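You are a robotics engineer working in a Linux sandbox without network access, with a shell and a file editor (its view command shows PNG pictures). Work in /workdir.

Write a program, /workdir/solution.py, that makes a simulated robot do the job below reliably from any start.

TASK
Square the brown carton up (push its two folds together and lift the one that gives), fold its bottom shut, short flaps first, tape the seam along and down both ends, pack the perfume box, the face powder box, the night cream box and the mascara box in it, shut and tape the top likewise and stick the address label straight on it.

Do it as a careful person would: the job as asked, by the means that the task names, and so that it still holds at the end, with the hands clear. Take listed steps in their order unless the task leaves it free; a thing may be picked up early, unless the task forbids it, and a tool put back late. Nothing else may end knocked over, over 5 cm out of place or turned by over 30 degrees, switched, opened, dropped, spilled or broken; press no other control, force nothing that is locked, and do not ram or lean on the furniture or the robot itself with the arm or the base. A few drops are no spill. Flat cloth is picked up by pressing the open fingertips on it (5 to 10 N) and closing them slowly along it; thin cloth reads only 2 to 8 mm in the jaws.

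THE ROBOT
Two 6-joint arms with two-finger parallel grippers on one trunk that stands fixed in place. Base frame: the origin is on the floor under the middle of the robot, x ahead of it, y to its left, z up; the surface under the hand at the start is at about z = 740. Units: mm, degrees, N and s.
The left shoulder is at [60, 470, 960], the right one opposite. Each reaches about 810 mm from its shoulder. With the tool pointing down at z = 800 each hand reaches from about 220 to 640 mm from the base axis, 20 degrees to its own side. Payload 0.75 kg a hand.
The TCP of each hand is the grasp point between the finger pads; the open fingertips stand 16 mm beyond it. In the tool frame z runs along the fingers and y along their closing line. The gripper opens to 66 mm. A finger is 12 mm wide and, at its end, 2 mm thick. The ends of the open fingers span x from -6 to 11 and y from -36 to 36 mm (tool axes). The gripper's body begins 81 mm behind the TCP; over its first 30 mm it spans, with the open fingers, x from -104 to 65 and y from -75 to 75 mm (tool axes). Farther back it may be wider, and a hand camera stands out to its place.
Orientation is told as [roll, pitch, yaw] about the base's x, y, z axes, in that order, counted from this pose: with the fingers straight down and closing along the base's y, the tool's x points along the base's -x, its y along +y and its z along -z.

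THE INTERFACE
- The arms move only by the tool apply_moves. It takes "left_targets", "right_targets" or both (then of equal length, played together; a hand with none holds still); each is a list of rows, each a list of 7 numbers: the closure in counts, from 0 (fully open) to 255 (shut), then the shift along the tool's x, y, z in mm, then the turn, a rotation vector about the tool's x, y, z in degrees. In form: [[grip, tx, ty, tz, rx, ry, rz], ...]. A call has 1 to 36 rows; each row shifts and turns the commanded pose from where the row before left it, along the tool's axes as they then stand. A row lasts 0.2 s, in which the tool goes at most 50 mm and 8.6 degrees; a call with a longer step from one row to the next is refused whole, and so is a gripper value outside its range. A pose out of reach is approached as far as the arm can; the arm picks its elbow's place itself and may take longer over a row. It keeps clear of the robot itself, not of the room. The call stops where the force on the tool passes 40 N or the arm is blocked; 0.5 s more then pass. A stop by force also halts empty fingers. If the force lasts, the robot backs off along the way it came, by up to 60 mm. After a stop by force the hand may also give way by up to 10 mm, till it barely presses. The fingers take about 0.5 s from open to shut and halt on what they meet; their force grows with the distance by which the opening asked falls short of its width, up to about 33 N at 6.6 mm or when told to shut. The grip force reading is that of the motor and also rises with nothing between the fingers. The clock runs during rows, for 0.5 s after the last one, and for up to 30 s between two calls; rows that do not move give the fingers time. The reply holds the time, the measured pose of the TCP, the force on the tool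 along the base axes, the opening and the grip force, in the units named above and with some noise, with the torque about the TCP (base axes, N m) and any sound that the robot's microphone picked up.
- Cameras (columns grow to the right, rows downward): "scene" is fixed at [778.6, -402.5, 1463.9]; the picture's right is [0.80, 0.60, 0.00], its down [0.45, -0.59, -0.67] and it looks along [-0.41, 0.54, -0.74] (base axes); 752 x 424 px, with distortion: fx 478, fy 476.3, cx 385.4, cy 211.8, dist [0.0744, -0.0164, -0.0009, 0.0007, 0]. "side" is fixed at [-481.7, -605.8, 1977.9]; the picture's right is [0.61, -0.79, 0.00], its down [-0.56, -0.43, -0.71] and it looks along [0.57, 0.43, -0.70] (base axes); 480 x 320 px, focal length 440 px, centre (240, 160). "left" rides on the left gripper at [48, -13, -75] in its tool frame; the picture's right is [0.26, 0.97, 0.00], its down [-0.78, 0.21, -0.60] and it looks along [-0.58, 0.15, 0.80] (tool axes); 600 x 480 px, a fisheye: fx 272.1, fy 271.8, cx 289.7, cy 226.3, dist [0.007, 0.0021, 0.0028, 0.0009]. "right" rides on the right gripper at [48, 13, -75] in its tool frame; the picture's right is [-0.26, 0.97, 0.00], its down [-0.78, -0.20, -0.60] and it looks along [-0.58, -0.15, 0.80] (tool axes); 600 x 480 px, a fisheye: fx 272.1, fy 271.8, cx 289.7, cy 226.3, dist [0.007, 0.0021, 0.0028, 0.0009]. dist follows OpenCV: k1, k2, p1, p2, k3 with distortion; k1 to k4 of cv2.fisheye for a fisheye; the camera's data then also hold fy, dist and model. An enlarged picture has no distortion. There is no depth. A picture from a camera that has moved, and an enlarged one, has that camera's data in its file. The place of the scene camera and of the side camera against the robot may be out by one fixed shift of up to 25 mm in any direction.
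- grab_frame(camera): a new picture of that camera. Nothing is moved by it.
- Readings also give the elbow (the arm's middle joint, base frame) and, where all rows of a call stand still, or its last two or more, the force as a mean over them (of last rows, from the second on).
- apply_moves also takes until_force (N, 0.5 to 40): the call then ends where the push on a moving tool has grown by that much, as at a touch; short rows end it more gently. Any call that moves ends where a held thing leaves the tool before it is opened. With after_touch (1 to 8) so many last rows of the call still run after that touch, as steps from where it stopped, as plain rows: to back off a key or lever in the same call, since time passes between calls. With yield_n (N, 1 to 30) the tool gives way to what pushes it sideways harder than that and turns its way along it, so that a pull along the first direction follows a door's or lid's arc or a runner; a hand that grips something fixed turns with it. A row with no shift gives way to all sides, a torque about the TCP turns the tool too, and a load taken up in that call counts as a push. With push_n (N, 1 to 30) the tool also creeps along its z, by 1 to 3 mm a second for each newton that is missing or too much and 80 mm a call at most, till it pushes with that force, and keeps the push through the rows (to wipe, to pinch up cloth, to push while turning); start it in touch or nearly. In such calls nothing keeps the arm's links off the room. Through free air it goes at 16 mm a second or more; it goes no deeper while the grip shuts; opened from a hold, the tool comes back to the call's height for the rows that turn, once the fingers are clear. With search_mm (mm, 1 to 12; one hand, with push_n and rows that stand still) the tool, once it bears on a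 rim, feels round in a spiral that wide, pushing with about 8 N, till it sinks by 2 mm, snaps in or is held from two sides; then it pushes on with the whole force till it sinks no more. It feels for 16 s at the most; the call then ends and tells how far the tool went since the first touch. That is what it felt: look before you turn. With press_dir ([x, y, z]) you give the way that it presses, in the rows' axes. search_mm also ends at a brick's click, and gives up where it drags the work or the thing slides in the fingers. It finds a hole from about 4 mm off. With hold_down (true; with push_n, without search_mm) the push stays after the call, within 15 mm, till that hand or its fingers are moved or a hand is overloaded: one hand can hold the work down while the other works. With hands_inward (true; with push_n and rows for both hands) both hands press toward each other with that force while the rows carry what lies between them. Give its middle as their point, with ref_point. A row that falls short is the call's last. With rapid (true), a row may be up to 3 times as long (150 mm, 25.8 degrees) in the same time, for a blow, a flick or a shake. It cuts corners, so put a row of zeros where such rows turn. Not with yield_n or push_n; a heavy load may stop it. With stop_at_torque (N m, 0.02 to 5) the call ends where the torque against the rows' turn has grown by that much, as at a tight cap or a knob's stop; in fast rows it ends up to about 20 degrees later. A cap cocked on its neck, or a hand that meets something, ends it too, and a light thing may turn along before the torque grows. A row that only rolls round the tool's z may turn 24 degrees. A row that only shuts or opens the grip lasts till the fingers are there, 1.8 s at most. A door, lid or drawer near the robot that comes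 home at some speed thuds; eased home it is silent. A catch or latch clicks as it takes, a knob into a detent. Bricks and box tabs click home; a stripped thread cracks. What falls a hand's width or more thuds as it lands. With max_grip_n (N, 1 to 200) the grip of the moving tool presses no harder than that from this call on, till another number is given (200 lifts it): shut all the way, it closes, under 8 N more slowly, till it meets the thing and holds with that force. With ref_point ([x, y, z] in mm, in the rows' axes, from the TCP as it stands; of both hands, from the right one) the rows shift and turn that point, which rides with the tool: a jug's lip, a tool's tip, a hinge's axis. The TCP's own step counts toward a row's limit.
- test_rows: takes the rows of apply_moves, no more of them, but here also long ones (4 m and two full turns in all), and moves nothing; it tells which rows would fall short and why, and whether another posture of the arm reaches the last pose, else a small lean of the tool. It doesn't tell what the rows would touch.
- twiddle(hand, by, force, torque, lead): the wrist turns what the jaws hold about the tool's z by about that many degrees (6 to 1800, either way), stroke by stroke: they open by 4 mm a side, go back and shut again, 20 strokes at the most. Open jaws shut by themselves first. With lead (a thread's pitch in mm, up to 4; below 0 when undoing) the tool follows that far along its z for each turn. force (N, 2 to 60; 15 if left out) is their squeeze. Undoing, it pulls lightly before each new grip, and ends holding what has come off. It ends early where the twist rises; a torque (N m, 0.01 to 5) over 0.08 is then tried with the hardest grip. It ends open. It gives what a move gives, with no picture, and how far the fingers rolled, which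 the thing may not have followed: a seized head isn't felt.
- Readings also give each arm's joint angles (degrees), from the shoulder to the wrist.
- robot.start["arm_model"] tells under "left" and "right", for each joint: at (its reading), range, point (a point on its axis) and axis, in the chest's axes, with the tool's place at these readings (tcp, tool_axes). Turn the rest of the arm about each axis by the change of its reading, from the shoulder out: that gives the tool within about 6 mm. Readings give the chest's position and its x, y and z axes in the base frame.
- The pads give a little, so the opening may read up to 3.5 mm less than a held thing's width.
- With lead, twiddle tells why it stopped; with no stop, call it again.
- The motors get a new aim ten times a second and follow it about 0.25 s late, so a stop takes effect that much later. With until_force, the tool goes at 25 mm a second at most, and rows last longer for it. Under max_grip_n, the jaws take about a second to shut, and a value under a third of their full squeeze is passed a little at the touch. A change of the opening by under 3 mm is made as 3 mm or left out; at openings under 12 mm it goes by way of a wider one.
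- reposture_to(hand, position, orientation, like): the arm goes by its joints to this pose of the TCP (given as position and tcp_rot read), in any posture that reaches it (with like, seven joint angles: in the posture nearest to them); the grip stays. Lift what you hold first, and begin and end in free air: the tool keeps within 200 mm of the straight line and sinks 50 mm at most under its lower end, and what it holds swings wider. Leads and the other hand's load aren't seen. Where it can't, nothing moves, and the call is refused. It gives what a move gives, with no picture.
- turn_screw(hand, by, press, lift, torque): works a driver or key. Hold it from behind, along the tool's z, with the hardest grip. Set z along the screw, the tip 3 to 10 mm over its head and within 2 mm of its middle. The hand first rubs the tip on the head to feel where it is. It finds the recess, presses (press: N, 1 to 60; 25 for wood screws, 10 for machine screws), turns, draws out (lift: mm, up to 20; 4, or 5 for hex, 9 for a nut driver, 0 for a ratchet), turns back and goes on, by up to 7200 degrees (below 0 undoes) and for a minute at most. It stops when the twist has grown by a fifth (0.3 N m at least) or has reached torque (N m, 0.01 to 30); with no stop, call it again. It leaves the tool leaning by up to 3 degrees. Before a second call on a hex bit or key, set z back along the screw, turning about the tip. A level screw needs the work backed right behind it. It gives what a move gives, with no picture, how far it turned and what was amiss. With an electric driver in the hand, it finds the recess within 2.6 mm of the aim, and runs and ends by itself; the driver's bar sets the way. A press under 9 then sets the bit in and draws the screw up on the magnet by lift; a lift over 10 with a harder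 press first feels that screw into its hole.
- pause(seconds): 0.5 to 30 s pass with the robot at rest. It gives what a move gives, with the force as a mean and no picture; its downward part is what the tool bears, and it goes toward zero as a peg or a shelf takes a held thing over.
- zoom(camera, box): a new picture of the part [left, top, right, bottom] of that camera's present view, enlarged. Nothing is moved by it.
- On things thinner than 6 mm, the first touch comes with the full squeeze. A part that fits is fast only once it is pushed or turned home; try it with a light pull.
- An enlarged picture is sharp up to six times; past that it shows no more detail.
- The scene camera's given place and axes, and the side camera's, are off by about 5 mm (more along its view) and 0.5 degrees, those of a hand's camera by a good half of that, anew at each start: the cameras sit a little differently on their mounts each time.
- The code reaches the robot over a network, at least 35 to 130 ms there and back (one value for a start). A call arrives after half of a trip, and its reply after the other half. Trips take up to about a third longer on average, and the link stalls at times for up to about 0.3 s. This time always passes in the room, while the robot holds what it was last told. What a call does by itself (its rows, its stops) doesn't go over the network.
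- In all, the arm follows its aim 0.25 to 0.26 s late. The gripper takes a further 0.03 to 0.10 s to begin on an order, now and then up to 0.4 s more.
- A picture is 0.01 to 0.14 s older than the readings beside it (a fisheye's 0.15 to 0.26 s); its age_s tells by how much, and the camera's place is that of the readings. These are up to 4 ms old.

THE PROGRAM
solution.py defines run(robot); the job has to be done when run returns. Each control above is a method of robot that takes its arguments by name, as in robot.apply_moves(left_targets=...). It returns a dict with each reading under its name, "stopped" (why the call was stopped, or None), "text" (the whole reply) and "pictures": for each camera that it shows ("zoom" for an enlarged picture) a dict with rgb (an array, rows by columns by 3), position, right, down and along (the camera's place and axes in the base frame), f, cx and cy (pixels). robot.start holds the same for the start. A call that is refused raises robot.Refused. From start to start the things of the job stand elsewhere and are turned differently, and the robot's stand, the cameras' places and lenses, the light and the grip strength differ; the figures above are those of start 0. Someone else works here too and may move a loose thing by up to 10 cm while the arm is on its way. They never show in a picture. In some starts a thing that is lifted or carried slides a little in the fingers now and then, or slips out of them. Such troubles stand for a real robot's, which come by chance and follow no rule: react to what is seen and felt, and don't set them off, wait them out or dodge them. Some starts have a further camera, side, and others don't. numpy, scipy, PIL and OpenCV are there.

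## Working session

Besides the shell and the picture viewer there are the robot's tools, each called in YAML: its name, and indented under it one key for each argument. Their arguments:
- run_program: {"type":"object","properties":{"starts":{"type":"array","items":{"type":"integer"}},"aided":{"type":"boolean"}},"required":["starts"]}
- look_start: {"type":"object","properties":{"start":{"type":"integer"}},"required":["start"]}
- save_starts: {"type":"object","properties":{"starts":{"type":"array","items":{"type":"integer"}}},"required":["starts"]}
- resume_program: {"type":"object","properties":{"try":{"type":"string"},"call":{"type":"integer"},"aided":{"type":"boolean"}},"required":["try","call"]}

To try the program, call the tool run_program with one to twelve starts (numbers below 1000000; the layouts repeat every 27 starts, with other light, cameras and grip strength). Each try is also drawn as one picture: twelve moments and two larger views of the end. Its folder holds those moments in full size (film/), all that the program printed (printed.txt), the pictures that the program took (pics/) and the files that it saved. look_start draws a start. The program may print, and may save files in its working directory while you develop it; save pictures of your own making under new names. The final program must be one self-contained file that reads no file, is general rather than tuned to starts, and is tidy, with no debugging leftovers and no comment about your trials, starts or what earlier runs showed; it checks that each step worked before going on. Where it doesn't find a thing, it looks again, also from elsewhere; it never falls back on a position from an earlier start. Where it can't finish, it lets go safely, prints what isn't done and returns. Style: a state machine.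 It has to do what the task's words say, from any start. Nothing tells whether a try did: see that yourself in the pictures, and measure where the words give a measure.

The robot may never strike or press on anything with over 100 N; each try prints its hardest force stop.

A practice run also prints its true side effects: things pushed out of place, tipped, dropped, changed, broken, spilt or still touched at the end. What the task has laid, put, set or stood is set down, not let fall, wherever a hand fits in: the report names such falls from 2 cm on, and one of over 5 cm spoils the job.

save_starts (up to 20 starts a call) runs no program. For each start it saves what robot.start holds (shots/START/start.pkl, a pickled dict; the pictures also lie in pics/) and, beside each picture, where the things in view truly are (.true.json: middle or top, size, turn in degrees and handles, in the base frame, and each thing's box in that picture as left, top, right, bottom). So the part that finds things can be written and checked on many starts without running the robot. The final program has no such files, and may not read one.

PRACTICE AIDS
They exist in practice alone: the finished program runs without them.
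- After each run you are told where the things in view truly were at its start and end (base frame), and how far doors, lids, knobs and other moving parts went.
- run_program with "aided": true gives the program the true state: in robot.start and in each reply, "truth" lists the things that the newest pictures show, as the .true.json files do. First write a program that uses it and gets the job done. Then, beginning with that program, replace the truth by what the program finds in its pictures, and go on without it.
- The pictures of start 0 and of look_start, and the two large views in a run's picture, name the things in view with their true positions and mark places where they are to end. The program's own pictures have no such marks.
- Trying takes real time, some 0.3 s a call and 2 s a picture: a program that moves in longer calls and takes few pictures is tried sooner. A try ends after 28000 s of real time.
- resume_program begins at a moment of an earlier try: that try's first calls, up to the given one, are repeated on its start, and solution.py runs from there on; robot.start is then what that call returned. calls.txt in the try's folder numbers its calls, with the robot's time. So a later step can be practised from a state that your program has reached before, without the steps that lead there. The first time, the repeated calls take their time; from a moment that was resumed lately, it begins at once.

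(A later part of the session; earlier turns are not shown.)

```bash
cd /workdir; cat dev/core.py
```

```text
import re
from collections import Counter
from itertools import product

import cv2
import numpy as np
from scipy.ndimage import binary_opening, distance_transform_edt, map_coordinates
from scipy.optimize import least_squares
from scipy.spatial.distance import cdist
from scipy.spatial.transform import Rotation

TABLE = 740.0
EX, EY, EZ = np.eye(3)
TOOL_DOWN = np.diag([-1.0, 1.0, -1.0])
STRETCHED = 12.0    # rows stall where the wrist is bent less than this
NO_LOAD = 0.0, np.zeros(3)      # a load's mass and its middle in the tool's frame


class Trouble(Exception):
    """A step did not work."""


class Stopped(Trouble):
    """An arm was stopped on its way."""


# ---------------------------------------------------------------- geometry

def vec(*a):
    return np.array(a if len(a) > 1 else a[0], float)


def unit(v):
    v = vec(v)
    return v / np.linalg.norm(v)


def cross(a, b):
    return np.array([a[1] * b[2] - a[2] * b[1], a[2] * b[0] - a[0] * b[2], a[0] * b[1] - a[1] * b[0]])


def rot(v):
    """Rotation matrix of a rotation vector in degrees."""
    return cv2.Rodrigues(np.radians(vec(v)))[0]


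def rotvec(R):
    return Rotation.from_matrix(R).as_rotvec(degrees=True)


def tool_axes(z, x=None, y=None):
    """Tool orientation from the fingers' direction and a rough x or y axis."""
    z = unit(z)
    if x is None:
        x = cross(vec(y), z)
    x = unit(vec(x) - z * (vec(x) @ z))
    return np.stack([x, cross(z, x), z], 1)


def sind(a):
    return np.sin(np.radians(a))


def cosd(a):
    return np.cos(np.radians(a))


def wrap(a, period=360.0):
    return (a + period / 2) % period - period / 2


class Pose:
    """A place and an orientation."""

    def __init__(self, p=(0, 0, 0), R=None):
        self.p = vec(p)
        self.R = np.eye(3) if R is None else R

    def __matmul__(self, o):
        if isinstance(o, Pose):
            return Pose(self.p + self.R @ o.p, self.R @ o.R)
        return vec(o) @ self.R.T + self.p

    def inv(self):
        return Pose(-self.R.T @ self.p, self.R.T)

    def shifted(self, d):
        return Pose(self.p + vec(d), self.R)

    def back(self, d):
        return Pose(self.p - d * self.R[:, 2], self.R)

    def turned(self, v, about):
        Q = rot(v)
        return Pose(vec(about) + Q @ (self.p - vec(about)), Q @ self.R)

    def toward(self, o, t):
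        return Pose(self.p + t * (o.p - self.p), rot(t * rotvec(o.R @ self.R.T)) @ self.R)

    def gap(self, o):
        return np.linalg.norm(o.p - self.p), np.linalg.norm(rotvec(o.R @ self.R.T))


# ---------------------------------------------------------------- arms

class Arm:
    """One arm: kinematics, its joints' give and friction, and where it was last told to be."""

    JOINTS = [0, 1, 3, 4, 5, 6]
    GIVE = vec(0.68, 0.22, 0.2, 0.9, 0.45, 4.8)          # degrees per N m

    def __init__(self, name, start):
        m, chest = start["arm_model"][name], vec(start["chest position"])
        self.name, self.side = name, 1 if name == "left" else -1
        self.at = vec(m["at"])[self.JOINTS]
        self.limits = vec(m["range"])[self.JOINTS]
        self.points = vec(m["point"])[self.JOINTS] + chest
        self.axes = np.array([unit(m["axis"][i]) for i in self.JOINTS])
        u, _, vt = np.linalg.svd(vec(m["tool_axes"]).T)
        self.home = Pose(vec(m["tcp"]) + chest, u @ vt)
        self.lengths = np.linalg.norm(np.diff([*self.points[[1, 2, 4]], self.home.p], axis=0), axis=1)
        self.offset = np.zeros(6)    # true joint angles less those read
        self.skew = np.zeros(6)      # how the camera sits off its given place
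        self.table_tone = vec(-0.26, 0.03, 5.05)
        self.load = NO_LOAD
        self.grip = 0
        self.friction = vec(0.1, 0.65, 0.39, 0.14, 0.17, 0.17)      # degrees by which a moving joint trails
        self.lag = np.zeros(6)      # the way each joint last moved
        self.trim = np.zeros(6)
        self.read(start)
        self.guess_aim()
        self.q_goal = self.q + self.offset

    def chain(self, q):
        R, t, points, axes = np.eye(3), np.zeros(3), np.empty((6, 3)), np.empty((6, 3))
        turn = self.axes * np.radians(q - self.at)[:, None]
        for i in range(6):
            points[i], axes[i] = R @ self.points[i] + t, R @ self.axes[i]
            R = R @ cv2.Rodrigues(turn[i])[0]
            t = points[i] - R @ self.points[i]
        return Pose(R @ self.home.p + t, R @ self.home.R), points, axes

    def fk(self, q):
        return self.chain(q)[0]

    def ik(self, goal, q, rounds=40):
        """Joint angles for a pose, from a first guess, and by how much they miss it."""
        q = vec(q)
        for _ in range(rounds):
            pose, points, axes = self.chain(q)
            e = np.concatenate([goal.p - pose.p, 200 * np.radians(rotvec(goal.R @ pose.R.T))])
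            if e @ e < 0.002:
                break
            J = np.vstack([np.cross(axes, pose.p - points).T, 200 * axes.T])
            d = np.degrees(J.T @ np.linalg.solve(J @ J.T + 30 * np.eye(6), e))
            q = np.clip(q + d * min(1, 20 / np.abs(d).max()), *self.limits.T)
        return q, np.linalg.norm(e)

    def wrist(self, goal):
        """From the shoulder to the wrist, for this pose of the tool."""
        return goal.back(self.lengths[2]).p - self.points[1]

    def slack(self, goal):
        """How much reach is left at this pose, before the elbow is straight or the shoulder on its stop."""
        (a, b, _), w = self.lengths, self.wrist(goal)
        lowest = 78.7 - (self.limits[1, 1] - 3)
        elbow = a * vec(cosd(lowest), sind(lowest))
        far = b - np.linalg.norm((np.hypot(*w[:2]), w[2]) - elbow) if w[2] < elbow[1] else np.inf
        return min(a + b - np.linalg.norm(w), far)

    def postures(self, goal):
        """The joint angles that reach a pose with the elbow up: one set for each way of the wrist."""
        (a, b, _), w = self.lengths, self.wrist(goal)
        d = np.linalg.norm(w)
        if not 80 < d < a + b - 1:
            return []
        rise = np.degrees(np.arcsin(w[2] / d))
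        upper = rise + np.degrees(np.arccos((a * a + d * d - b * b) / (2 * a * d)))
        fore = rise - np.degrees(np.arccos((b * b + d * d - a * a) / (2 * b * d)))
        heading = np.degrees(np.arctan2(w[1], w[0]))
        M = (rot(heading * EZ) @ rot(-fore * EY)).T @ goal.R @ rot(-90 * EY)
        roll, pitch, twist = np.degrees([np.arctan2(M[1, 0], -M[2, 0]), np.arccos(np.clip(M[0, 0], -1, 1)),
                                         np.arctan2(M[0, 1], M[0, 2])])
        out = []
        for sign, half in ((1, 0), (-1, 180)):
            q = vec(-self.side * heading, 78.7 - upper, 11.3 + upper - fore,
                    wrap(half - self.side * roll), sign * pitch, wrap(half - self.side * twist))
            if np.all(q > self.limits[:, 0]) and np.all(q < self.limits[:, 1]):
                out.append(q)
        return out

    def follow(self, poses, q):
        """The joint angles along a path, beginning near q; None if the arm cannot follow it."""
        out = []
        for pose in poses:
            q_new, miss = self.ik(pose, q, 12)
            if miss > 1 or (out and np.abs(q_new - q).max() > 25):
                return None
            q = q_new
            out.append(q)
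        return np.array(out)

    def entries(self, poses):
        """The ways in which the arm can follow a path, the one with the least swing first."""
        ways = [self.follow(poses, q) for q in self.postures(poses[0]) if not self.laden or q[4] * self.q_goal[4] > 0]
        ways = [w for w in ways if w is not None and np.abs(w[:, 4]).min() > STRETCHED + 2
                and np.all(np.abs(vec(w, w - self.offset) - self.limits.mean(1)) < np.ptp(self.limits, axis=1) / 2 - 3)]
        return sorted(ways, key=lambda w: np.abs(w[0] - self.q_goal).sum() + np.abs(np.diff(w, axis=0)).sum())

    def courses(self, ways):
        """The same for straight legs through these poses, if they leave some reach to spare."""
        return self.entries(dense(ways)) if all(self.slack(pose) > 8 for pose in ways) else []

    @property
    def laden(self):
        """Whether the load is so heavy that the wrist has to keep its way of bending, and the hand its tilt."""
        return self.load[0] > 0

    def read(self, reply):
        n = self.name
        turn = Rotation.from_euler("xyz", reply[n + "_tcp_rot"], degrees=True).as_matrix()
        self.reading = Pose(reply[n + "_position"], turn @ TOOL_DOWN)
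        self.q = self.ik(self.reading, vec(reply[n + "_joint angles"])[self.JOINTS], 3)[0]
        self.width = reply[n + "_width"]
        self.force = vec(reply.get(n + "_mean force", reply[n + "_contact_force"]))
        self.moment = vec(reply[n + "_moment"])

    @property
    def pose(self):
        """Where the tool truly is."""
        return self.fk(self.q + self.offset)

    def sag(self, q, push=None):
        """How far the joints give under the arm's weight, its load and a push of the tool."""
        pose, P, axes = self.chain(q)
        weights = [(0.4 * P[1] + 0.6 * P[2], 0.48, 2), (0.4 * P[2] + 0.6 * P[3], 0.2, 3),
                   (0.4 * P[3] + 0.6 * P[4], 0.25, 4), (P[5], 0.07, 5), (pose.back(110).p, 0.42, 6),
                   (pose @ self.load[1], self.load[0], 6)]
        forces = [(at, -9.81 * kg * EZ, n) for at, kg, n in weights]
        if push is not None:
            forces.append((pose @ push[1], -vec(push[0]), 6))
        torque = np.zeros(6)
        for at, f, n in forces:
            torque[:n] += np.sum(axes[:n] * np.cross(at - P[:n], f), 1) / 1000
        return self.GIVE * torque

    def solve(self, track):
        """The joint angles for a track of poses or joint angles, from where the arm is."""
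        q, out = self.q_goal, []
        for goal in track:
            q, miss = self.ik(goal, q) if isinstance(goal, Pose) else (goal, 0)
            if miss > 6:
                raise Trouble("the %s arm does not reach %s" % (self.name, goal.p.round()))
            out.append(q)
        return out

    def rows(self, angles, grips, pushes):
        """Rows that take the true arm through these joint angles; notes the new aim."""
        q, rows = self.q_goal, []
        for q_new, grip, push in zip(angles, grips, pushes):
            self.lag = np.clip(self.lag + (q_new - q) / 0.12, -1, 1)
            q = q_new
            self.q_aim = q - self.offset - self.sag(q, push) + self.friction * self.lag + self.trim
            aim = self.fk(self.q_aim)
            step = self.aim.inv() @ aim
            shift, turn = step.p, rotvec(step.R)
            scale = min(1, 49.5 / max(np.linalg.norm(shift), 1e-6), 8.5 / max(np.linalg.norm(turn), 1e-6))
            self.aim = self.aim @ Pose(shift * scale, rot(turn * scale))
            self.grip = self.grip if grip is None else grip
            rows.append([int(self.grip)] + (np.r_[shift, turn] * scale).tolist())
        self.q_goal = q
        return rows

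    def learn(self):
        """After a move through free air, put what is left of the miss down to trim and friction."""
        miss = self.q_goal - self.offset - self.q
        if np.abs(miss).max() < 2.5:
            print("   learn", self.name, (miss * 100).round(), self.lag, (self.trim * 100).round(), (self.friction * 100).round()) if LOUD else 0  # DEV
            moved = np.abs(self.lag) == 1
            self.trim = np.clip(self.trim + 0.5 * miss * moved, -1.5, 1.5)
            self.friction = np.clip(self.friction + 0.25 * miss * moved * self.lag, 0, 1.5)
            self.lag = np.where(np.abs(miss) > 0.05, np.sign(miss), self.lag)

    def guess_aim(self):
        """Work out the aim from the force that the motors report."""
        pose, P, axes = self.chain(self.q)
        torque = np.sum(axes * (np.cross(pose.p - P, self.force) / 1000 + self.moment), 1)
        self.q_aim = self.q - self.sag(self.q) - self.GIVE * torque
        self.aim = self.fk(self.q_aim)
        self.q_goal, self.lag = self.q + self.offset, np.zeros(6)

    @property
    def goal(self):
        """Where the tool was last sent."""
        return self.fk(self.q_goal)


def sample(start, ways, step, turn=6.0):
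    """Poses along straight legs through the ways, at most so far apart."""
    out = []
    for way in ways:
        mm, deg = start.gap(way)
        n = max(1, int(np.ceil(max(mm / step, deg / turn))))
        out += [start.toward(way, (i + 1) / n) for i in range(n)]
        start = way
    return out


def dense(ways, step=25.0):
    return [ways[0]] + sample(ways[0], ways[1:], step, 8.0)


class Rig:
    """Both arms, moved in true coordinates."""

    def __init__(self, robot):
        self.robot = robot
        self.left, self.right = Arm("left", robot.start), Arm("right", robot.start)
        self.arms = (self.left, self.right)
        self.heard = Counter()

    def note(self, reply):
        for line in reply["text"].splitlines():
            if line.startswith("heard"):
                self.heard.update(re.findall("[a-z]+", line))
        for arm in self.arms:
            arm.read(reply)
        return reply

    def send(self, **arguments):
        stopped = self.note(self.robot.apply_moves(**arguments))["stopped"]
        if stopped:
            self.regain(stopped, *self.arms)

    def play(self, tracks, grips=None, pushes=None, free=False, **options):
        """Play lists of poses, one pose a row, on one or both arms."""
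        n = max(len(t) for t in tracks.values())

        def padded(items):
            items = items if isinstance(items, list) else [items]
            return items + items[-1:] * (n - len(items))

        angles = {arm: arm.solve(padded(track)) for arm, track in tracks.items()}
        rows = {arm: arm.rows(qs, padded((grips or {}).get(arm)), padded((pushes or {}).get(arm)))
                for arm, qs in angles.items()}
        for i in range(0, n, 36):
            targets = {arm.name + "_targets": r[i:i + 36] for arm, r in rows.items()}
            self.send(**targets, **options)
        if free:
            for arm in tracks:
                arm.learn()

    def regain(self, why, *arms):
        """After a stop, find out what these arms now aim at."""
        self.note(self.robot.pause(seconds=0.8))
        for arm in arms:
            arm.guess_aim()
        raise Trouble(why) if "left the tool" in why else Stopped(why)

    def move(self, arm, *ways, step=30.0, turn=6.0, grip=None, push=None, **options):
        self.play({arm: sample(arm.goal, ways, step, turn)}, {arm: grip}, {arm: push}, **options)

    def move_all(self, ways, step=30.0, turn=6.0, **options):
        self.play({arm: sample(arm.goal, way, step, turn) for arm, way in ways.items()}, **options)

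    def settle(self, goals, within=1.0):
        """Go to these poses in free air and take out what the joints' friction leaves."""
        for _ in range(4):
            self.move_all({arm: [goal] for arm, goal in goals.items()}, 15.0, free=True)
            if all(arm.pose.gap(goal)[0] < within for arm, goal in goals.items()):
                break

    def swing(self, arm, q, grip=None):
        """Go to these joint angles, all joints turning evenly."""
        line = np.linspace(arm.q_goal, q, 41)
        stretched = np.flatnonzero(np.abs(line[:, 4]) < STRETCHED)
        if len(stretched):
            first, last = line[np.clip(stretched[[0, -1]] + (-1, 1), 0, 40)]
            self.glide(arm, first, grip)
            for stop in np.linspace(first, last, int(np.abs(last - first).max() / 60) + 2)[1:]:
                self.reposture(arm, stop)
        self.glide(arm, q, grip)

    def glide(self, arm, q, grip):
        n = int(np.abs(q - arm.q_goal).sum() / 3) + 2
        track, last = [], arm.q_goal
        for t in np.linspace(0, 1, n)[1:]:
            here = arm.q_goal + t * (q - arm.q_goal)
            mm, deg = arm.fk(last).gap(arm.fk(here))
            if mm > 25 or deg > 4.5 or np.abs(here - last).max() > 5 or t == 1:
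                track.append(here)
                last = here
        self.play({arm: track}, {arm: grip}, free=True)
        self.confirm(arm)

    def reposture(self, arm, q):
        """Take the wrist through its stretched position, where rows would stall."""
        arm.rows([q], [None], [None])
        arm.aim = arm.fk(arm.q_aim)
        turn = Rotation.from_matrix(arm.aim.R @ TOOL_DOWN).as_euler("xyz", degrees=True)
        try:
            self.note(self.robot.reposture_to(hand=arm.name, position=arm.aim.p.tolist(), orientation=turn.tolist(),
                                              like=np.insert(arm.q_aim, 2, 0).tolist()))
        except self.robot.Refused as why:
            self.regain(str(why), arm)
        self.confirm(arm)

    def confirm(self, arm):
        mm, deg = arm.pose.gap(arm.goal)
        if mm > 20 or deg > 12 or np.abs(arm.q + arm.offset - arm.q_goal).max() > 20:
            self.regain("the %s arm is not where it was sent" % arm.name, arm)

    def set_grip(self, grips, force=200):
        """Open or shut the fingers, pressing no harder than the force."""
        for arm, grip in grips.items():
            arm.grip = grip
        rows = {arm.name + "_targets": [[int(grip), 0, 0, 0, 0, 0, 0]] for arm, grip in grips.items()}
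        self.send(**rows, max_grip_n=force)


def opening(width):
    """The grip value for an opening in mm."""
    return round(255 * (1 - min(width, 66) / 66))
```

```bash
cd /workdir; cat dev/p_1cam.py dev/p_2room.py dev/p_3see.py
```

```text
# ---------------------------------------------------------------- cameras

class View:
    """A picture with its lens and the place it was taken from."""

    def __init__(self, picture):
        self.rgb = picture["rgb"]
        u, _, vt = np.linalg.svd(vec([picture[k] for k in ("right", "down", "along")]).T)
        self.pose = Pose(picture["position"], u @ vt)
        self.f = vec(picture["f"], picture.get("fy", picture["f"]))
        self.centre = vec(picture["cx"], picture["cy"])
        self.fisheye = picture.get("model") == "fisheye"
        self.dist = vec(list(picture.get("dist", ())) + [0] * 5)[:5]

    def bend(self, t):
        k, s = self.dist, t * t
        return 1 + s * (k[0] + s * (k[1] + s * (k[2] + s * k[3])))

    def warp(self, a, b):
        k1, k2, p1, p2, k3 = self.dist
        s = np.minimum(a * a + b * b, 2.0)
        return 1 + s * (k1 + s * (k2 + s * k3)), 2 * p1 * a * b + p2 * (s + 2 * a * a), p1 * (s + 2 * b * b) + 2 * p2 * a * b

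    def project(self, points, pose=None):
        x, y, z = np.moveaxis((pose or self.pose).inv() @ points, -1, 0)
        if self.fisheye:
            r = np.hypot(x, y) + 1e-9
            t = np.arctan2(r, z)
            scale = t * self.bend(t) / r
            a, b = x * scale, y * scale
        else:
            a, b = x / np.maximum(z, 1e-3), y / np.maximum(z, 1e-3)
            gain, da, db = self.warp(a, b)
            a, b = a * gain + da, b * gain + db
        return np.stack([a, b], -1) * self.f + self.centre

    def rays(self, pixels):
        a0, b0 = np.moveaxis((vec(pixels) - self.centre) / self.f, -1, 0)
        if self.fisheye:
            t = r = np.hypot(a0, b0) + 1e-9
            for _ in range(5):
                t = r / self.bend(t)
            d = np.stack([a0 * np.sin(t) / r, b0 * np.sin(t) / r, np.cos(t)], -1)
        else:
            a, b = a0, b0
            for _ in range(6):
                gain, da, db = self.warp(a, b)
                a, b = (a0 - da) / gain, (b0 - db) / gain
            d = np.stack([a, b, np.ones_like(a)], -1)
        return (d / np.linalg.norm(d, axis=-1, keepdims=True)) @ self.pose.R.T

    def on_level(self, pixels, z):
        d = self.rays(pixels)
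        return self.pose.p + d * ((z - self.pose.p[2]) / d[..., 2:])

    def pick(self, image, pixels):
        """The image's values at these pixels."""
        p = np.asarray(pixels, np.float32)
        grid = p.reshape(-1, p.shape[-2] if p.ndim > 1 else 1, 2)
        return cv2.remap(image, grid, None, cv2.INTER_LINEAR).reshape(p.shape[:-1] + image.shape[2:])


# ---------------------------------------------------------------- keeping clear

def shell(x0, x1, y0, y1, z0, z1, pitch=22.0):
    """Points all over the faces of a block, as balls of no size."""
    axes = [np.linspace(a, b, int(np.ceil((b - a) / pitch)) + 1) for a, b in ((x0, x1), (y0, y1), (z0, z1))]
    grid = np.stack(np.meshgrid(*axes, indexing="ij"), -1).reshape(-1, 3)
    grid = grid[((grid == grid.min(0)) | (grid == grid.max(0))).any(1)]
    return np.c_[grid, np.zeros(len(grid))]


PALM = np.vstack([shell(-24, 28, -75, 75, -111, -77), shell(20, 68, -28, 28, -98, -72),
                  shell(-104, -44, -22, 22, -152, -105), shell(-44, -20, -22, 22, -105, -85),
                  [[0, 0, -135, 32], [0, 0, -165, 32], [0, 0, -200, 38]]])


def fingers(width):
    """Balls along the edges of both fingers at this opening."""
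    balls = []
    for t in np.linspace(0, 1, 5):
        for x in (-1 - 24 * t, 10 + 20 * t):
            for y in (width / 2, width / 2 + 2 + 26 * t):
                balls += [[x, y, 16 - 76 * t, 0], [x, -y, 16 - 76 * t, 0]]
    return vec(balls)


class Block:
    """A box in the room: its middle pose and its size."""

    def __init__(self, pose, size):
        self.pose, self.size = pose, vec(size)

    def distance(self, points):
        d = np.abs((points - self.pose.p) @ self.pose.R) - self.size / 2
        return np.linalg.norm(np.maximum(d, 0), axis=-1) + np.minimum(d.max(-1), 0)


class Group:
    """Blocks taken as one thing."""

    def __init__(self, blocks):
        self.blocks = blocks

    def distance(self, points):
        return np.min([block.distance(points) for block in self.blocks], 0)


def placed(pose, balls):
    return np.c_[pose @ balls[:, :3], balls[:, 3]]


def balls_of(blocks):
    return np.vstack([placed(b.pose, shell(*np.outer(b.size, (-0.5, 0.5)).ravel())) for b in blocks])


def swept(poses, width=0.0):
    """Balls of the hand at all these poses."""
    hand = np.vstack([PALM, fingers(width)])
    return np.vstack([placed(pose, hand) for pose in poses])


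def thinned(balls, pitch=12.0):
    return balls[np.unique(np.round(balls / pitch), axis=0, return_index=True)[1]]


def gap(thing, balls):
    return (thing.distance(balls[:, :3]) - balls[:, 3]).min()


PARK = vec(0, -20, 100, 0, 80, 0)      # joint angles at which an arm is out of the way


class Room:
    """What the arms have to keep clear of, and ways round it."""

    def __init__(self, rig):
        self.rig = rig
        self.blocks = {"table": Block(Pose((700, 0, TABLE - 50)), (1000, 3000, 100)),
                       "deck": Block(Pose((-122, 0, 738)), (600, 3000, 200))}
        self.carried = {arm: np.zeros((0, 4)) for arm in rig.arms}
        self.random = np.random.default_rng(0)

    def body(self, arm, q, width=None):
        """The arm, its hand and what it carries, as balls (x, y, z, radius)."""
        pose, joints, _ = arm.chain(q)
        width = (66 if arm.grip < 200 else arm.width) if width is None else width
        hand = np.vstack([PALM, fingers(width), self.carried[arm]])
        t = np.linspace(0, 1, 8)[:, None]
        links = np.vstack([joints[1] + (joints[2] - joints[1]) * t[4:], joints[2] + (joints[4] - joints[2]) * t])
        return np.vstack([placed(pose, hand), np.c_[links, np.full(len(links), 36.0)]])

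    def gaps(self, arm, q, width=None, other=None, but=()):
        """The distance from the arm at these joint angles to each thing, and to the balls of the other arm."""
        balls = self.body(arm, q, width)
        gaps = {name: gap(block, balls) for name, block in self.blocks.items() if name not in but}
        if other is not None:
            gaps["other arm"] = (cdist(balls[:, :3], other[:, :3]) - balls[:, 3:] - other[:, 3]).min() - 8
        return gaps

    def free(self, balls, but=("table",)):
        """The least distance from these balls to a thing."""
        Room.worst = min((gap(block, balls), name) for name, block in self.blocks.items() if name not in but)[1]  # DEV
        return min(gap(block, balls) for name, block in self.blocks.items() if name not in but)

    def partner(self, arm):
        other = self.rig.right if arm is self.rig.left else self.rig.left
        return self.body(other, other.q_goal)

    def clearance(self, arm, qs, width=None, other=None, but=()):
        return min(min(self.gaps(arm, q, width, other, but).values()) for q in qs)

    def route(self, arm, goal, width=None, margin=30.0):
        """Joint angles to pass on a free way to the goal."""
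        other, start = self.partner(arm), arm.q_goal
        ends = [self.gaps(arm, q, width, other) for q in (start, goal)]
        steepest = max(abs(arm.fk(q).R[2, 2]) for q in (start, goal)) + 0.3

        def free(q):
            if arm.laden and (abs(q[4]) < STRETCHED + 1 or abs(arm.fk(q).R[2, 2]) > steepest):
                return False
            away = [np.abs(q - end).max() for end in (start, goal)]
            gaps = self.gaps(arm, q, width, other)
            wide_berth = min(gaps.values()) - 40 if len(self.carried[arm]) else gaps["other arm"]
            if abs(q[4]) < STRETCHED + 2 and wide_berth < 110 and away[0] > 15:      # a change of posture would be refused
                return False
            return all(d >= min(margin, *(e[name] - 4 + 0.4 * a for e, a in zip(ends, away))) for name, d in gaps.items())

        def joined(a, b):
            n = int(np.abs((b - a) * (1, 1, 1, 0.5, 0.5, 0.3)).sum() / 2.5) + 2
            return all(free(a + t * (b - a)) for t in self.random.permutation(np.linspace(0, 1, n)))

        if len(self.carried[arm]):      # a straight line tilts the load least
            line = arm.follow(dense([arm.fk(start), arm.fk(goal)], 20), start)
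            if line is not None and np.abs(line[-1] - goal).max() < 5 and np.abs(line[:, 4]).min() > STRETCHED and all(map(free, line)):
                return [*line[4:-2:4], goal]
        if joined(start, goal):
            return [goal]
        trees = [[start]], [[goal]]
        for attempt in range(3000):
            spread = vec(20, 25, 25, 30, 30, 30) * min(self.random.uniform(0.3, 1.6), 0.3 + attempt / 60)
            a, b = self.random.permutation([start, goal, PARK] if attempt > 100 else [start, goal])[:2]
            q = a + self.random.random() * (b - a) + spread * self.random.normal(size=6)
            q = np.clip(q, arm.limits[:, 0] + 8, arm.limits[:, 1] - 8)
            tcp = arm.fk(q).p
            if not (150 < tcp[0] < 680 and tcp[2] < 1300 and abs(q[0]) < 85 and free(q)):
                continue
            links = []
            for tree in trees:
                near = sorted(tree, key=lambda way: np.abs(way[-1] - q).sum())[:3]
                links.append(next((way for way in near if joined(way[-1], q)), None))
            if links[0] and links[1]:
                print("   route", arm.name, attempt) if attempt > 150 else 0  # DEV
                return links[0][1:] + [q] + links[1][::-1]
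            for tree, way in zip(trees, links):
                if way:
                    tree.append(way + [q])
        raise Trouble("no free way for the %s arm" % arm.name)

    def travel(self, arm, q, grip=None):
        """Take the arm to these joint angles without touching anything."""
        for tries_left in (2, 1, 0):
            try:
                for stop in self.route(arm, q, None if grip is None else 66):
                    self.rig.swing(arm, stop, grip)
                return
            except Stopped as why:
                print("travel", arm.name, why, arm.q, stop)  # DEV
                if not tries_left:
                    raise

    def choose(self, arm, paths, width=None, but=(), enough=15.0):
        """Of several paths, the first that is clear enough, or the clearest: (its number, joint angles, clearance)."""
        best = None
        for rank, ways in enumerate(paths):
            for qs in arm.courses(ways):
                room = self.clearance(arm, qs, width, None, but)
                flip = (qs[0, 4] < 0) * (14 if len(self.carried[arm]) and arm.q_goal[4] > 0 else 2)
                score = min(room, enough) - 0.3 * rank - 0.004 * np.abs(qs[0] - arm.q_goal).sum() - flip
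                if best is None or score > best[0]:
                    best = score, rank, qs, room
            if best and best[3] > enough - 0.3 * rank:
                break
        if best is None:
            raise Trouble("the %s arm has no posture for its way" % arm.name)
        return best[1:]

    def enter(self, arm, paths, grip, but=("carton", "table")):
        """Go to the beginning of the best of these paths; returns its number."""
        rank, qs, room = self.choose(arm, paths, None if grip is None else 66 * (1 - grip / 255), but)
        print("   enter", arm.name, rank, qs[0].round(), qs[-1].round(), round(room))  # DEV
        if room < -4:
            raise Trouble("no room for the %s hand" % arm.name)
        self.travel(arm, qs[0], grip)
        return rank


# ---------------------------------------------------------------- seeing

ANY = (-9, 9)
COLOURS = {    # ranges of warmth, greenness and brightness, as logarithms against the table's
    "table": ((-0.1, 0.1), (-0.05, 0.05), (-0.9, 0.35)),
    "card": ((0.55, 1.6), (-0.1, 0.2), (-1.6, 9)),
    "purple": ((-0.15, 0.33), (-9, -0.25), (-2, 9)),
    "pink": ((0.25, 0.75), (-0.55, -0.08), (-0.8, 9)),
    "blue": ((-9, -0.25), (-0.25, 0.02), (-2, 9)),
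    "grey": ((0.11, 0.5), (-0.1, 0.06), ANY),
    "dark": ((-0.4, 0.6), (-0.2, 0.2), (-9, -0.6)),
    "white": ((0.13, 0.45), (-0.08, 0.05), (0.1, 9)),
    "red": ((0.75, 9), (-9, -0.22), (-2, 9)),
    "reddish": ((0.42, 9), (-9, -0.09), (-3, 9)),
    "orange": ((1.02, 9), (-0.2, 0.4), (-1.6, 9))}
CORNERS = vec([(x, y, z) for x in (-0.5, 0.5) for y in (-0.5, 0.5) for z in (-0.5, 0.5)])
EDGES = np.array([(i, i | bit) for i in range(8) for bit in (1, 2, 4) if not i & bit])


def corners(blocks):
    return np.vstack([b.pose @ (CORNERS * b.size) for b in blocks])


def hits(blocks, eye, points):
    """Which of the rays from the eye through these points meet a block."""
    met = np.zeros(len(points), bool)
    for b in blocks:
        start, way = (eye - b.pose.p) @ b.pose.R, (points - eye) @ b.pose.R + 1e-9
        t = (b.size / 2 * vec(-1, 1)[:, None, None] - start) / way
        met |= np.maximum(t.min(0).max(1), 0) < t.max(0).min(1)
    return met


class Sight(View):
    """A hand camera's picture, sorted by colour; its place follows the arm's calibration."""

    def __init__(self, picture, arm):
        super().__init__(picture)
        self.arm, self.q, self.mount = arm, arm.q, arm.reading.inv() @ self.pose
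        self.rgb = cv2.GaussianBlur(self.rgb.astype(np.float32), (0, 0), 0.7)
        tone = np.log(self.rgb + 4) @ np.float32([[1, -0.5, 1 / 3], [0, 1, 1 / 3], [-1, -0.5, 1 / 3]])
        bluish = cv2.inRange(tone, (-0.5, -0.04, 4.3), (-0.13, 0.09, 5.6)) > 0
        if bluish.mean() > 0.02:
            arm.table_tone = np.median(tone[bluish], 0)
        self.tone = tone - arm.table_tone.astype(np.float32)
        self.masks = {}
        self.hidden = np.zeros(self.rgb.shape[:2], np.uint8)
        for finger in (fingers(arm.width)[side::2, :3] for side in (0, 1)):
            outline = cv2.convexHull(np.int32(self.project(finger, self.mount)))
            cv2.polylines(cv2.fillConvexPoly(self.hidden, outline, 1), [outline], True, 1, 12)
        self.place()

    def place(self):
        mount = self.mount.turned(self.arm.skew[3:], self.mount.p).shifted(self.arm.skew[:3])
        self.pose = self.arm.fk(self.q + self.arm.offset) @ mount

    def mask(self, colour):
        """1 where the picture has this colour; "not table" is all but the table."""
        if colour.startswith("not "):
            return 1 - self.mask(colour[4:])
        if colour not in self.masks:
            self.masks[colour] = np.float32(cv2.inRange(self.tone, *zip(*COLOURS[colour])) > 0)
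        return self.masks[colour]

    def shows(self, colour, points):
        return self.pick(self.mask(colour), self.project(points))

    def rim(self, blocks, pitch):
        """Points on the blocks' outline as seen from here: (corner, corner, share) and the outward directions."""
        c = corners(blocks)
        ends = (EDGES + 8 * np.arange(len(blocks))[:, None, None]).reshape(-1, 2)
        counts = (np.linalg.norm(c[ends[:, 0]] - c[ends[:, 1]], axis=1) / pitch).astype(int)
        a, b = np.repeat(ends, counts, axis=0).T
        t = np.concatenate([(np.arange(n) + 0.5) / max(n, 1) for n in counts])[:, None]
        points = c[a] + t * (c[b] - c[a])
        side = np.cross(c[b] - c[a], points - self.pose.p)
        side /= np.linalg.norm(side, axis=1, keepdims=True) + 1e-9
        met = [hits(blocks, self.pose.p, points + d * side) for d in (-0.2, 0.2)]
        keep = met[0] != met[1]
        keep[keep] = ~hits(blocks, self.pose.p, points[keep] + (5 * np.where(met[0], 1, -1)[:, None] * side)[keep])
        return a[keep], b[keep], t[keep], (np.where(met[0], 1, -1)[:, None] * side)[keep]


class Match:
    """The edges that a picture shows near the outline of some blocks."""

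    def __init__(self, sight, blocks, colour, reach, pitch=5.0, behind="table"):
        a, b, t, outward = sight.rim(blocks, pitch)
        c = corners(blocks)
        points = c[a] + t * (c[b] - c[a])
        self.sight, self.doubts = sight, 0
        self.a, self.b, self.t, self.pixels, self.normals = a[:0], b[:0], t[:0], np.zeros((0, 2)), np.zeros((0, 2))
        if not len(a):
            return
        pixels = sight.project(points)
        per_mm = sight.project(points + outward) - pixels
        along = sight.project(points + 1e-3 * (c[b] - c[a])) - pixels
        normal = along[:, ::-1] * (1, -1) / (np.linalg.norm(along, axis=1, keepdims=True) + 1e-12)
        scale = np.sum(per_mm * normal, 1, keepdims=True)
        normal, scale = normal * np.sign(scale), np.abs(scale) + 1e-6
        steps = np.linspace(-1, 1, 41)
        line = pixels[:, None] + (np.maximum(reach * scale, 2.5) * steps)[..., None] * normal[:, None]

        def beside(image, px):
            return sight.pick(image, line + px * normal[:, None])

        inside, outside = beside(sight.mask(colour), -2.5), beside(sight.mask(behind), 3)
        step = np.linalg.norm(beside(sight.rgb, -1) - beside(sight.rgb, 1), axis=-1)
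        strength = step * (inside > 0.5) * (outside > 0.5) * (1 - 0.5 * steps ** 2)
        best = strength.argmax(1)
        near = step ** 4 * (np.abs(line - line[np.arange(len(a)), best][:, None]).max(-1) < 1.6) + 1e-9
        size = sight.rgb.shape[1::-1]
        seen = np.all((line[:, [0, -1]] > 4) & (line[:, [0, -1]] < vec(size) - 4), axis=(1, 2))
        seen &= sight.pick(sight.hidden, pixels) == 0
        found = seen & (strength.max(1) > 12)
        self.doubts = np.sum(seen & ~found & (beside(sight.mask(behind), -3)[:, 20] > 0.5))
        if not colour.startswith("not "):
            self.doubts += np.sum(seen & ~found & (beside(sight.mask(colour), 3)[:, 20] > 0.5))
        self.a, self.b, self.t = a[found], b[found], t[found]
        self.pixels = (np.sum(line * near[..., None], 1) / near.sum(1, keepdims=True))[found]
        self.normals = (normal / scale)[found]

    def misses(self, c):
        """How far, in mm, the outline of blocks with these corners lies outside the edges found."""
        return np.sum((self.sight.project(c[self.a] + self.t * (c[self.b] - c[self.a])) - self.pixels) * self.normals, 1)


def softened(misses, scale):
    """Residuals in which what lies far off counts little."""
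    return np.sign(misses) * scale * np.sqrt(np.log1p((misses / scale) ** 2))


def fit(sights, shape, guess, spread, colour, reaches=(10, 6, 3), pitch=5.0, behind="table"):
    """Fit the numbers of shape(numbers), a list of blocks, to the pictures.

    Returns them, the share of the visible outline that agrees, and their standard errors."""
    x, guess, spread = vec(guess), vec(guess), vec(spread)
    for reach in reaches:
        matches = [Match(s, shape(x), colour, reach, pitch, behind) for s in sights]

        def residuals(x):
            c = corners(shape(x))
            return np.concatenate([softened(m.misses(c), reach / 3) / 3 for m in matches] + [(x - guess) / spread])

        result = least_squares(residuals, x, x_scale=spread, diff_step=None, max_nfev=8, xtol=1e-4, ftol=1e-3)
        x = result.x
    misses = np.abs(np.concatenate([m.misses(corners(shape(x))) for m in matches]))
    share = np.sum(misses < 2.2) / (len(misses) + sum(m.doubts for m in matches) + 3)
    return x, share, np.sqrt(np.diag(np.linalg.inv(result.jac.T @ result.jac)))


def scan(score, origin, pitch, size, yaws=range(0, 180, 6), ring=10.0):
    """The best place (x, y, yaw) and its worth for a rectangle on a map that is high inside it and low round it."""
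    n = int(np.hypot(*size) / 2 / pitch + ring / pitch) + 1
    grid = np.stack(np.meshgrid(*[np.arange(-n, n + 1) * pitch] * 2, indexing="ij"), -1)
    best = (-np.inf, None)
    for yaw in yaws:
        out = (np.abs(grid @ rot(yaw * EZ)[:2, :2]) - vec(size) / 2).max(-1)
        inner, band = out < 0, (out > 2) & (out < 2 + ring)
        worth = cv2.filter2D(score, -1, np.float32(inner / inner.sum() - 0.5 * band / band.sum()), borderType=cv2.BORDER_CONSTANT)
        at = np.unravel_index(worth.argmax(), worth.shape)
        if worth[at] > best[0]:
            best = worth[at], vec(*(vec(origin[:2]) + pitch * vec(at)), yaw)
    return best[1], best[0]


def level(origin, extent, pitch, z):
    """A level grid of points."""
    x, y = np.meshgrid(*[o + np.arange(0, e, pitch) for o, e in zip(origin, extent)], indexing="ij")
    return np.stack([x, y, np.full_like(x, z)], -1)


def lying(x, z=TABLE):
    """The pose of (x, y, yaw) at this height."""
    return Pose((x[0], x[1], z), rot(x[2] * EZ))


def place_of(pose):
    """The (x, y, yaw) of a level pose."""
    return vec(*pose.p[:2], np.degrees(np.arctan2(pose.R[1, 0], pose.R[0, 0])))


def solid(sights, points, views=1, ground="table"):
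    """1 at the points through which fewer than so many pictures show the ground."""
    return np.float32(sum(s.shows(ground, points) > 0.9 for s in sights) < views)


# ---------------------------------------------------------------- the carton

LENGTH, WIDTH, FLAP, CARD, SLIT = 200.0, 140.0, 70.0, 4.0, 6.0
LONG_HINGE, SHORT_HINGE = 46.0, 42.0      # from the middle of a wall to the hinges of its flaps


def carton_blocks(pose, shear=90.0, up=(0, 0, 0, 0), down=(0, 0, 0, 0)):
    """The walls and flaps of the carton; its x runs along the long walls and its z along the tube.

    The flaps' angles go round it: right (-y), far (+x), left, near."""
    slant = vec(cosd(shear), sind(shear), 0) * WIDTH / 2
    hinges = [-EX * LENGTH / 2 - slant, EX * LENGTH / 2 - slant, EX * LENGTH / 2 + slant, -EX * LENGTH / 2 + slant]
    blocks = []
    for i, (a, b) in enumerate(zip(hinges, hinges[1:] + hinges[:1])):
        along, length, half = unit(b - a), (LENGTH, WIDTH)[i % 2], (LONG_HINGE, SHORT_HINGE)[i % 2]
        wall = pose @ Pose((a + b) / 2, np.stack([along, cross(EZ, along), EZ], 1))
        blocks.append(Block(wall @ Pose((0, -1.7, 0)), (length, CARD, 2 * half)))
        for end, angle in ((1, up[i]), (-1, down[i])):
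            flap = wall @ Pose((0, 0, end * half), rot(-end * angle * EX))
            blocks.append(Block(flap @ Pose((0, -1.7, end * FLAP / 2)), (length - SLIT, CARD, FLAP)))
    return blocks


def lying_middle(pose, shear):
    """The middle of the carton that lies on a long wall, bottom flaps toward -x, upper long wall toward -y."""
    return pose @ Pose((0, WIDTH / 2 * (1 - cosd(shear)), 3.7 + WIDTH / 2 * sind(shear)), np.stack([EY, -EZ, -EX], 1))


def flat_carton(pose, shear=2.0):
    return carton_blocks(lying_middle(pose, shear), shear)


def flap_edges(sight, frame):
    """Where along this level frame's x the folded short flaps end, lit card against the dim gap: (near, far)."""
    points = frame @ level((-62, 8), (124.5, 26), 0.5, 0)
    yellow = np.maximum(sight.pick(sight.rgb, sight.project(points)) @ (0, 1, -1), 0).mean(1)
    step, along = (yellow[8:] - yellow[:-8]) / (yellow.max() + 3), np.arange(-60, 60.5, 0.5)
    found = [step * side * (side * along > -10) for side in (-1, 1)]
    return vec([along[edge > 0.8 * edge.max()].mean() if edge.max() > 0.2 else np.nan for edge in found])


def tape_shown(sights, carton, leg):
    """Whether the pictures show tape at each place up the near end, along the seam and down the far end."""
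    end, lid = LENGTH / 2 + CARD, LONG_HINGE + CARD
    depths = np.linspace(16, leg, 4)
    places = [(-end, lid - d, -EX) for d in depths[::-1]] + [(s, lid, EZ) for s in range(-88, 89, 16)] + [(end, lid - d, EX) for d in depths]
    shown = []
    for s, z, normal in places:
        points = carton @ vec([(s, y, z) for y in (-10, -5, 5, 10, -50, -40, 40, 50)])
        tones = [v.pick(v.tone, v.project(points))[:, :2] for v in sights if v.shows("card", points[4:]).min() > 0.5
                 and unit(v.pose.p - points[0]) @ carton.R @ normal > 0.25]
        shown.append(max([np.linalg.norm((tone[:4].mean(0) - tone[4:].mean(0)) * (1, 2)) for tone in tones] + [0]))
    print("   tape", *(100 * vec(shown)).astype(int))  # DEV
    return vec(shown) > 0.12
```

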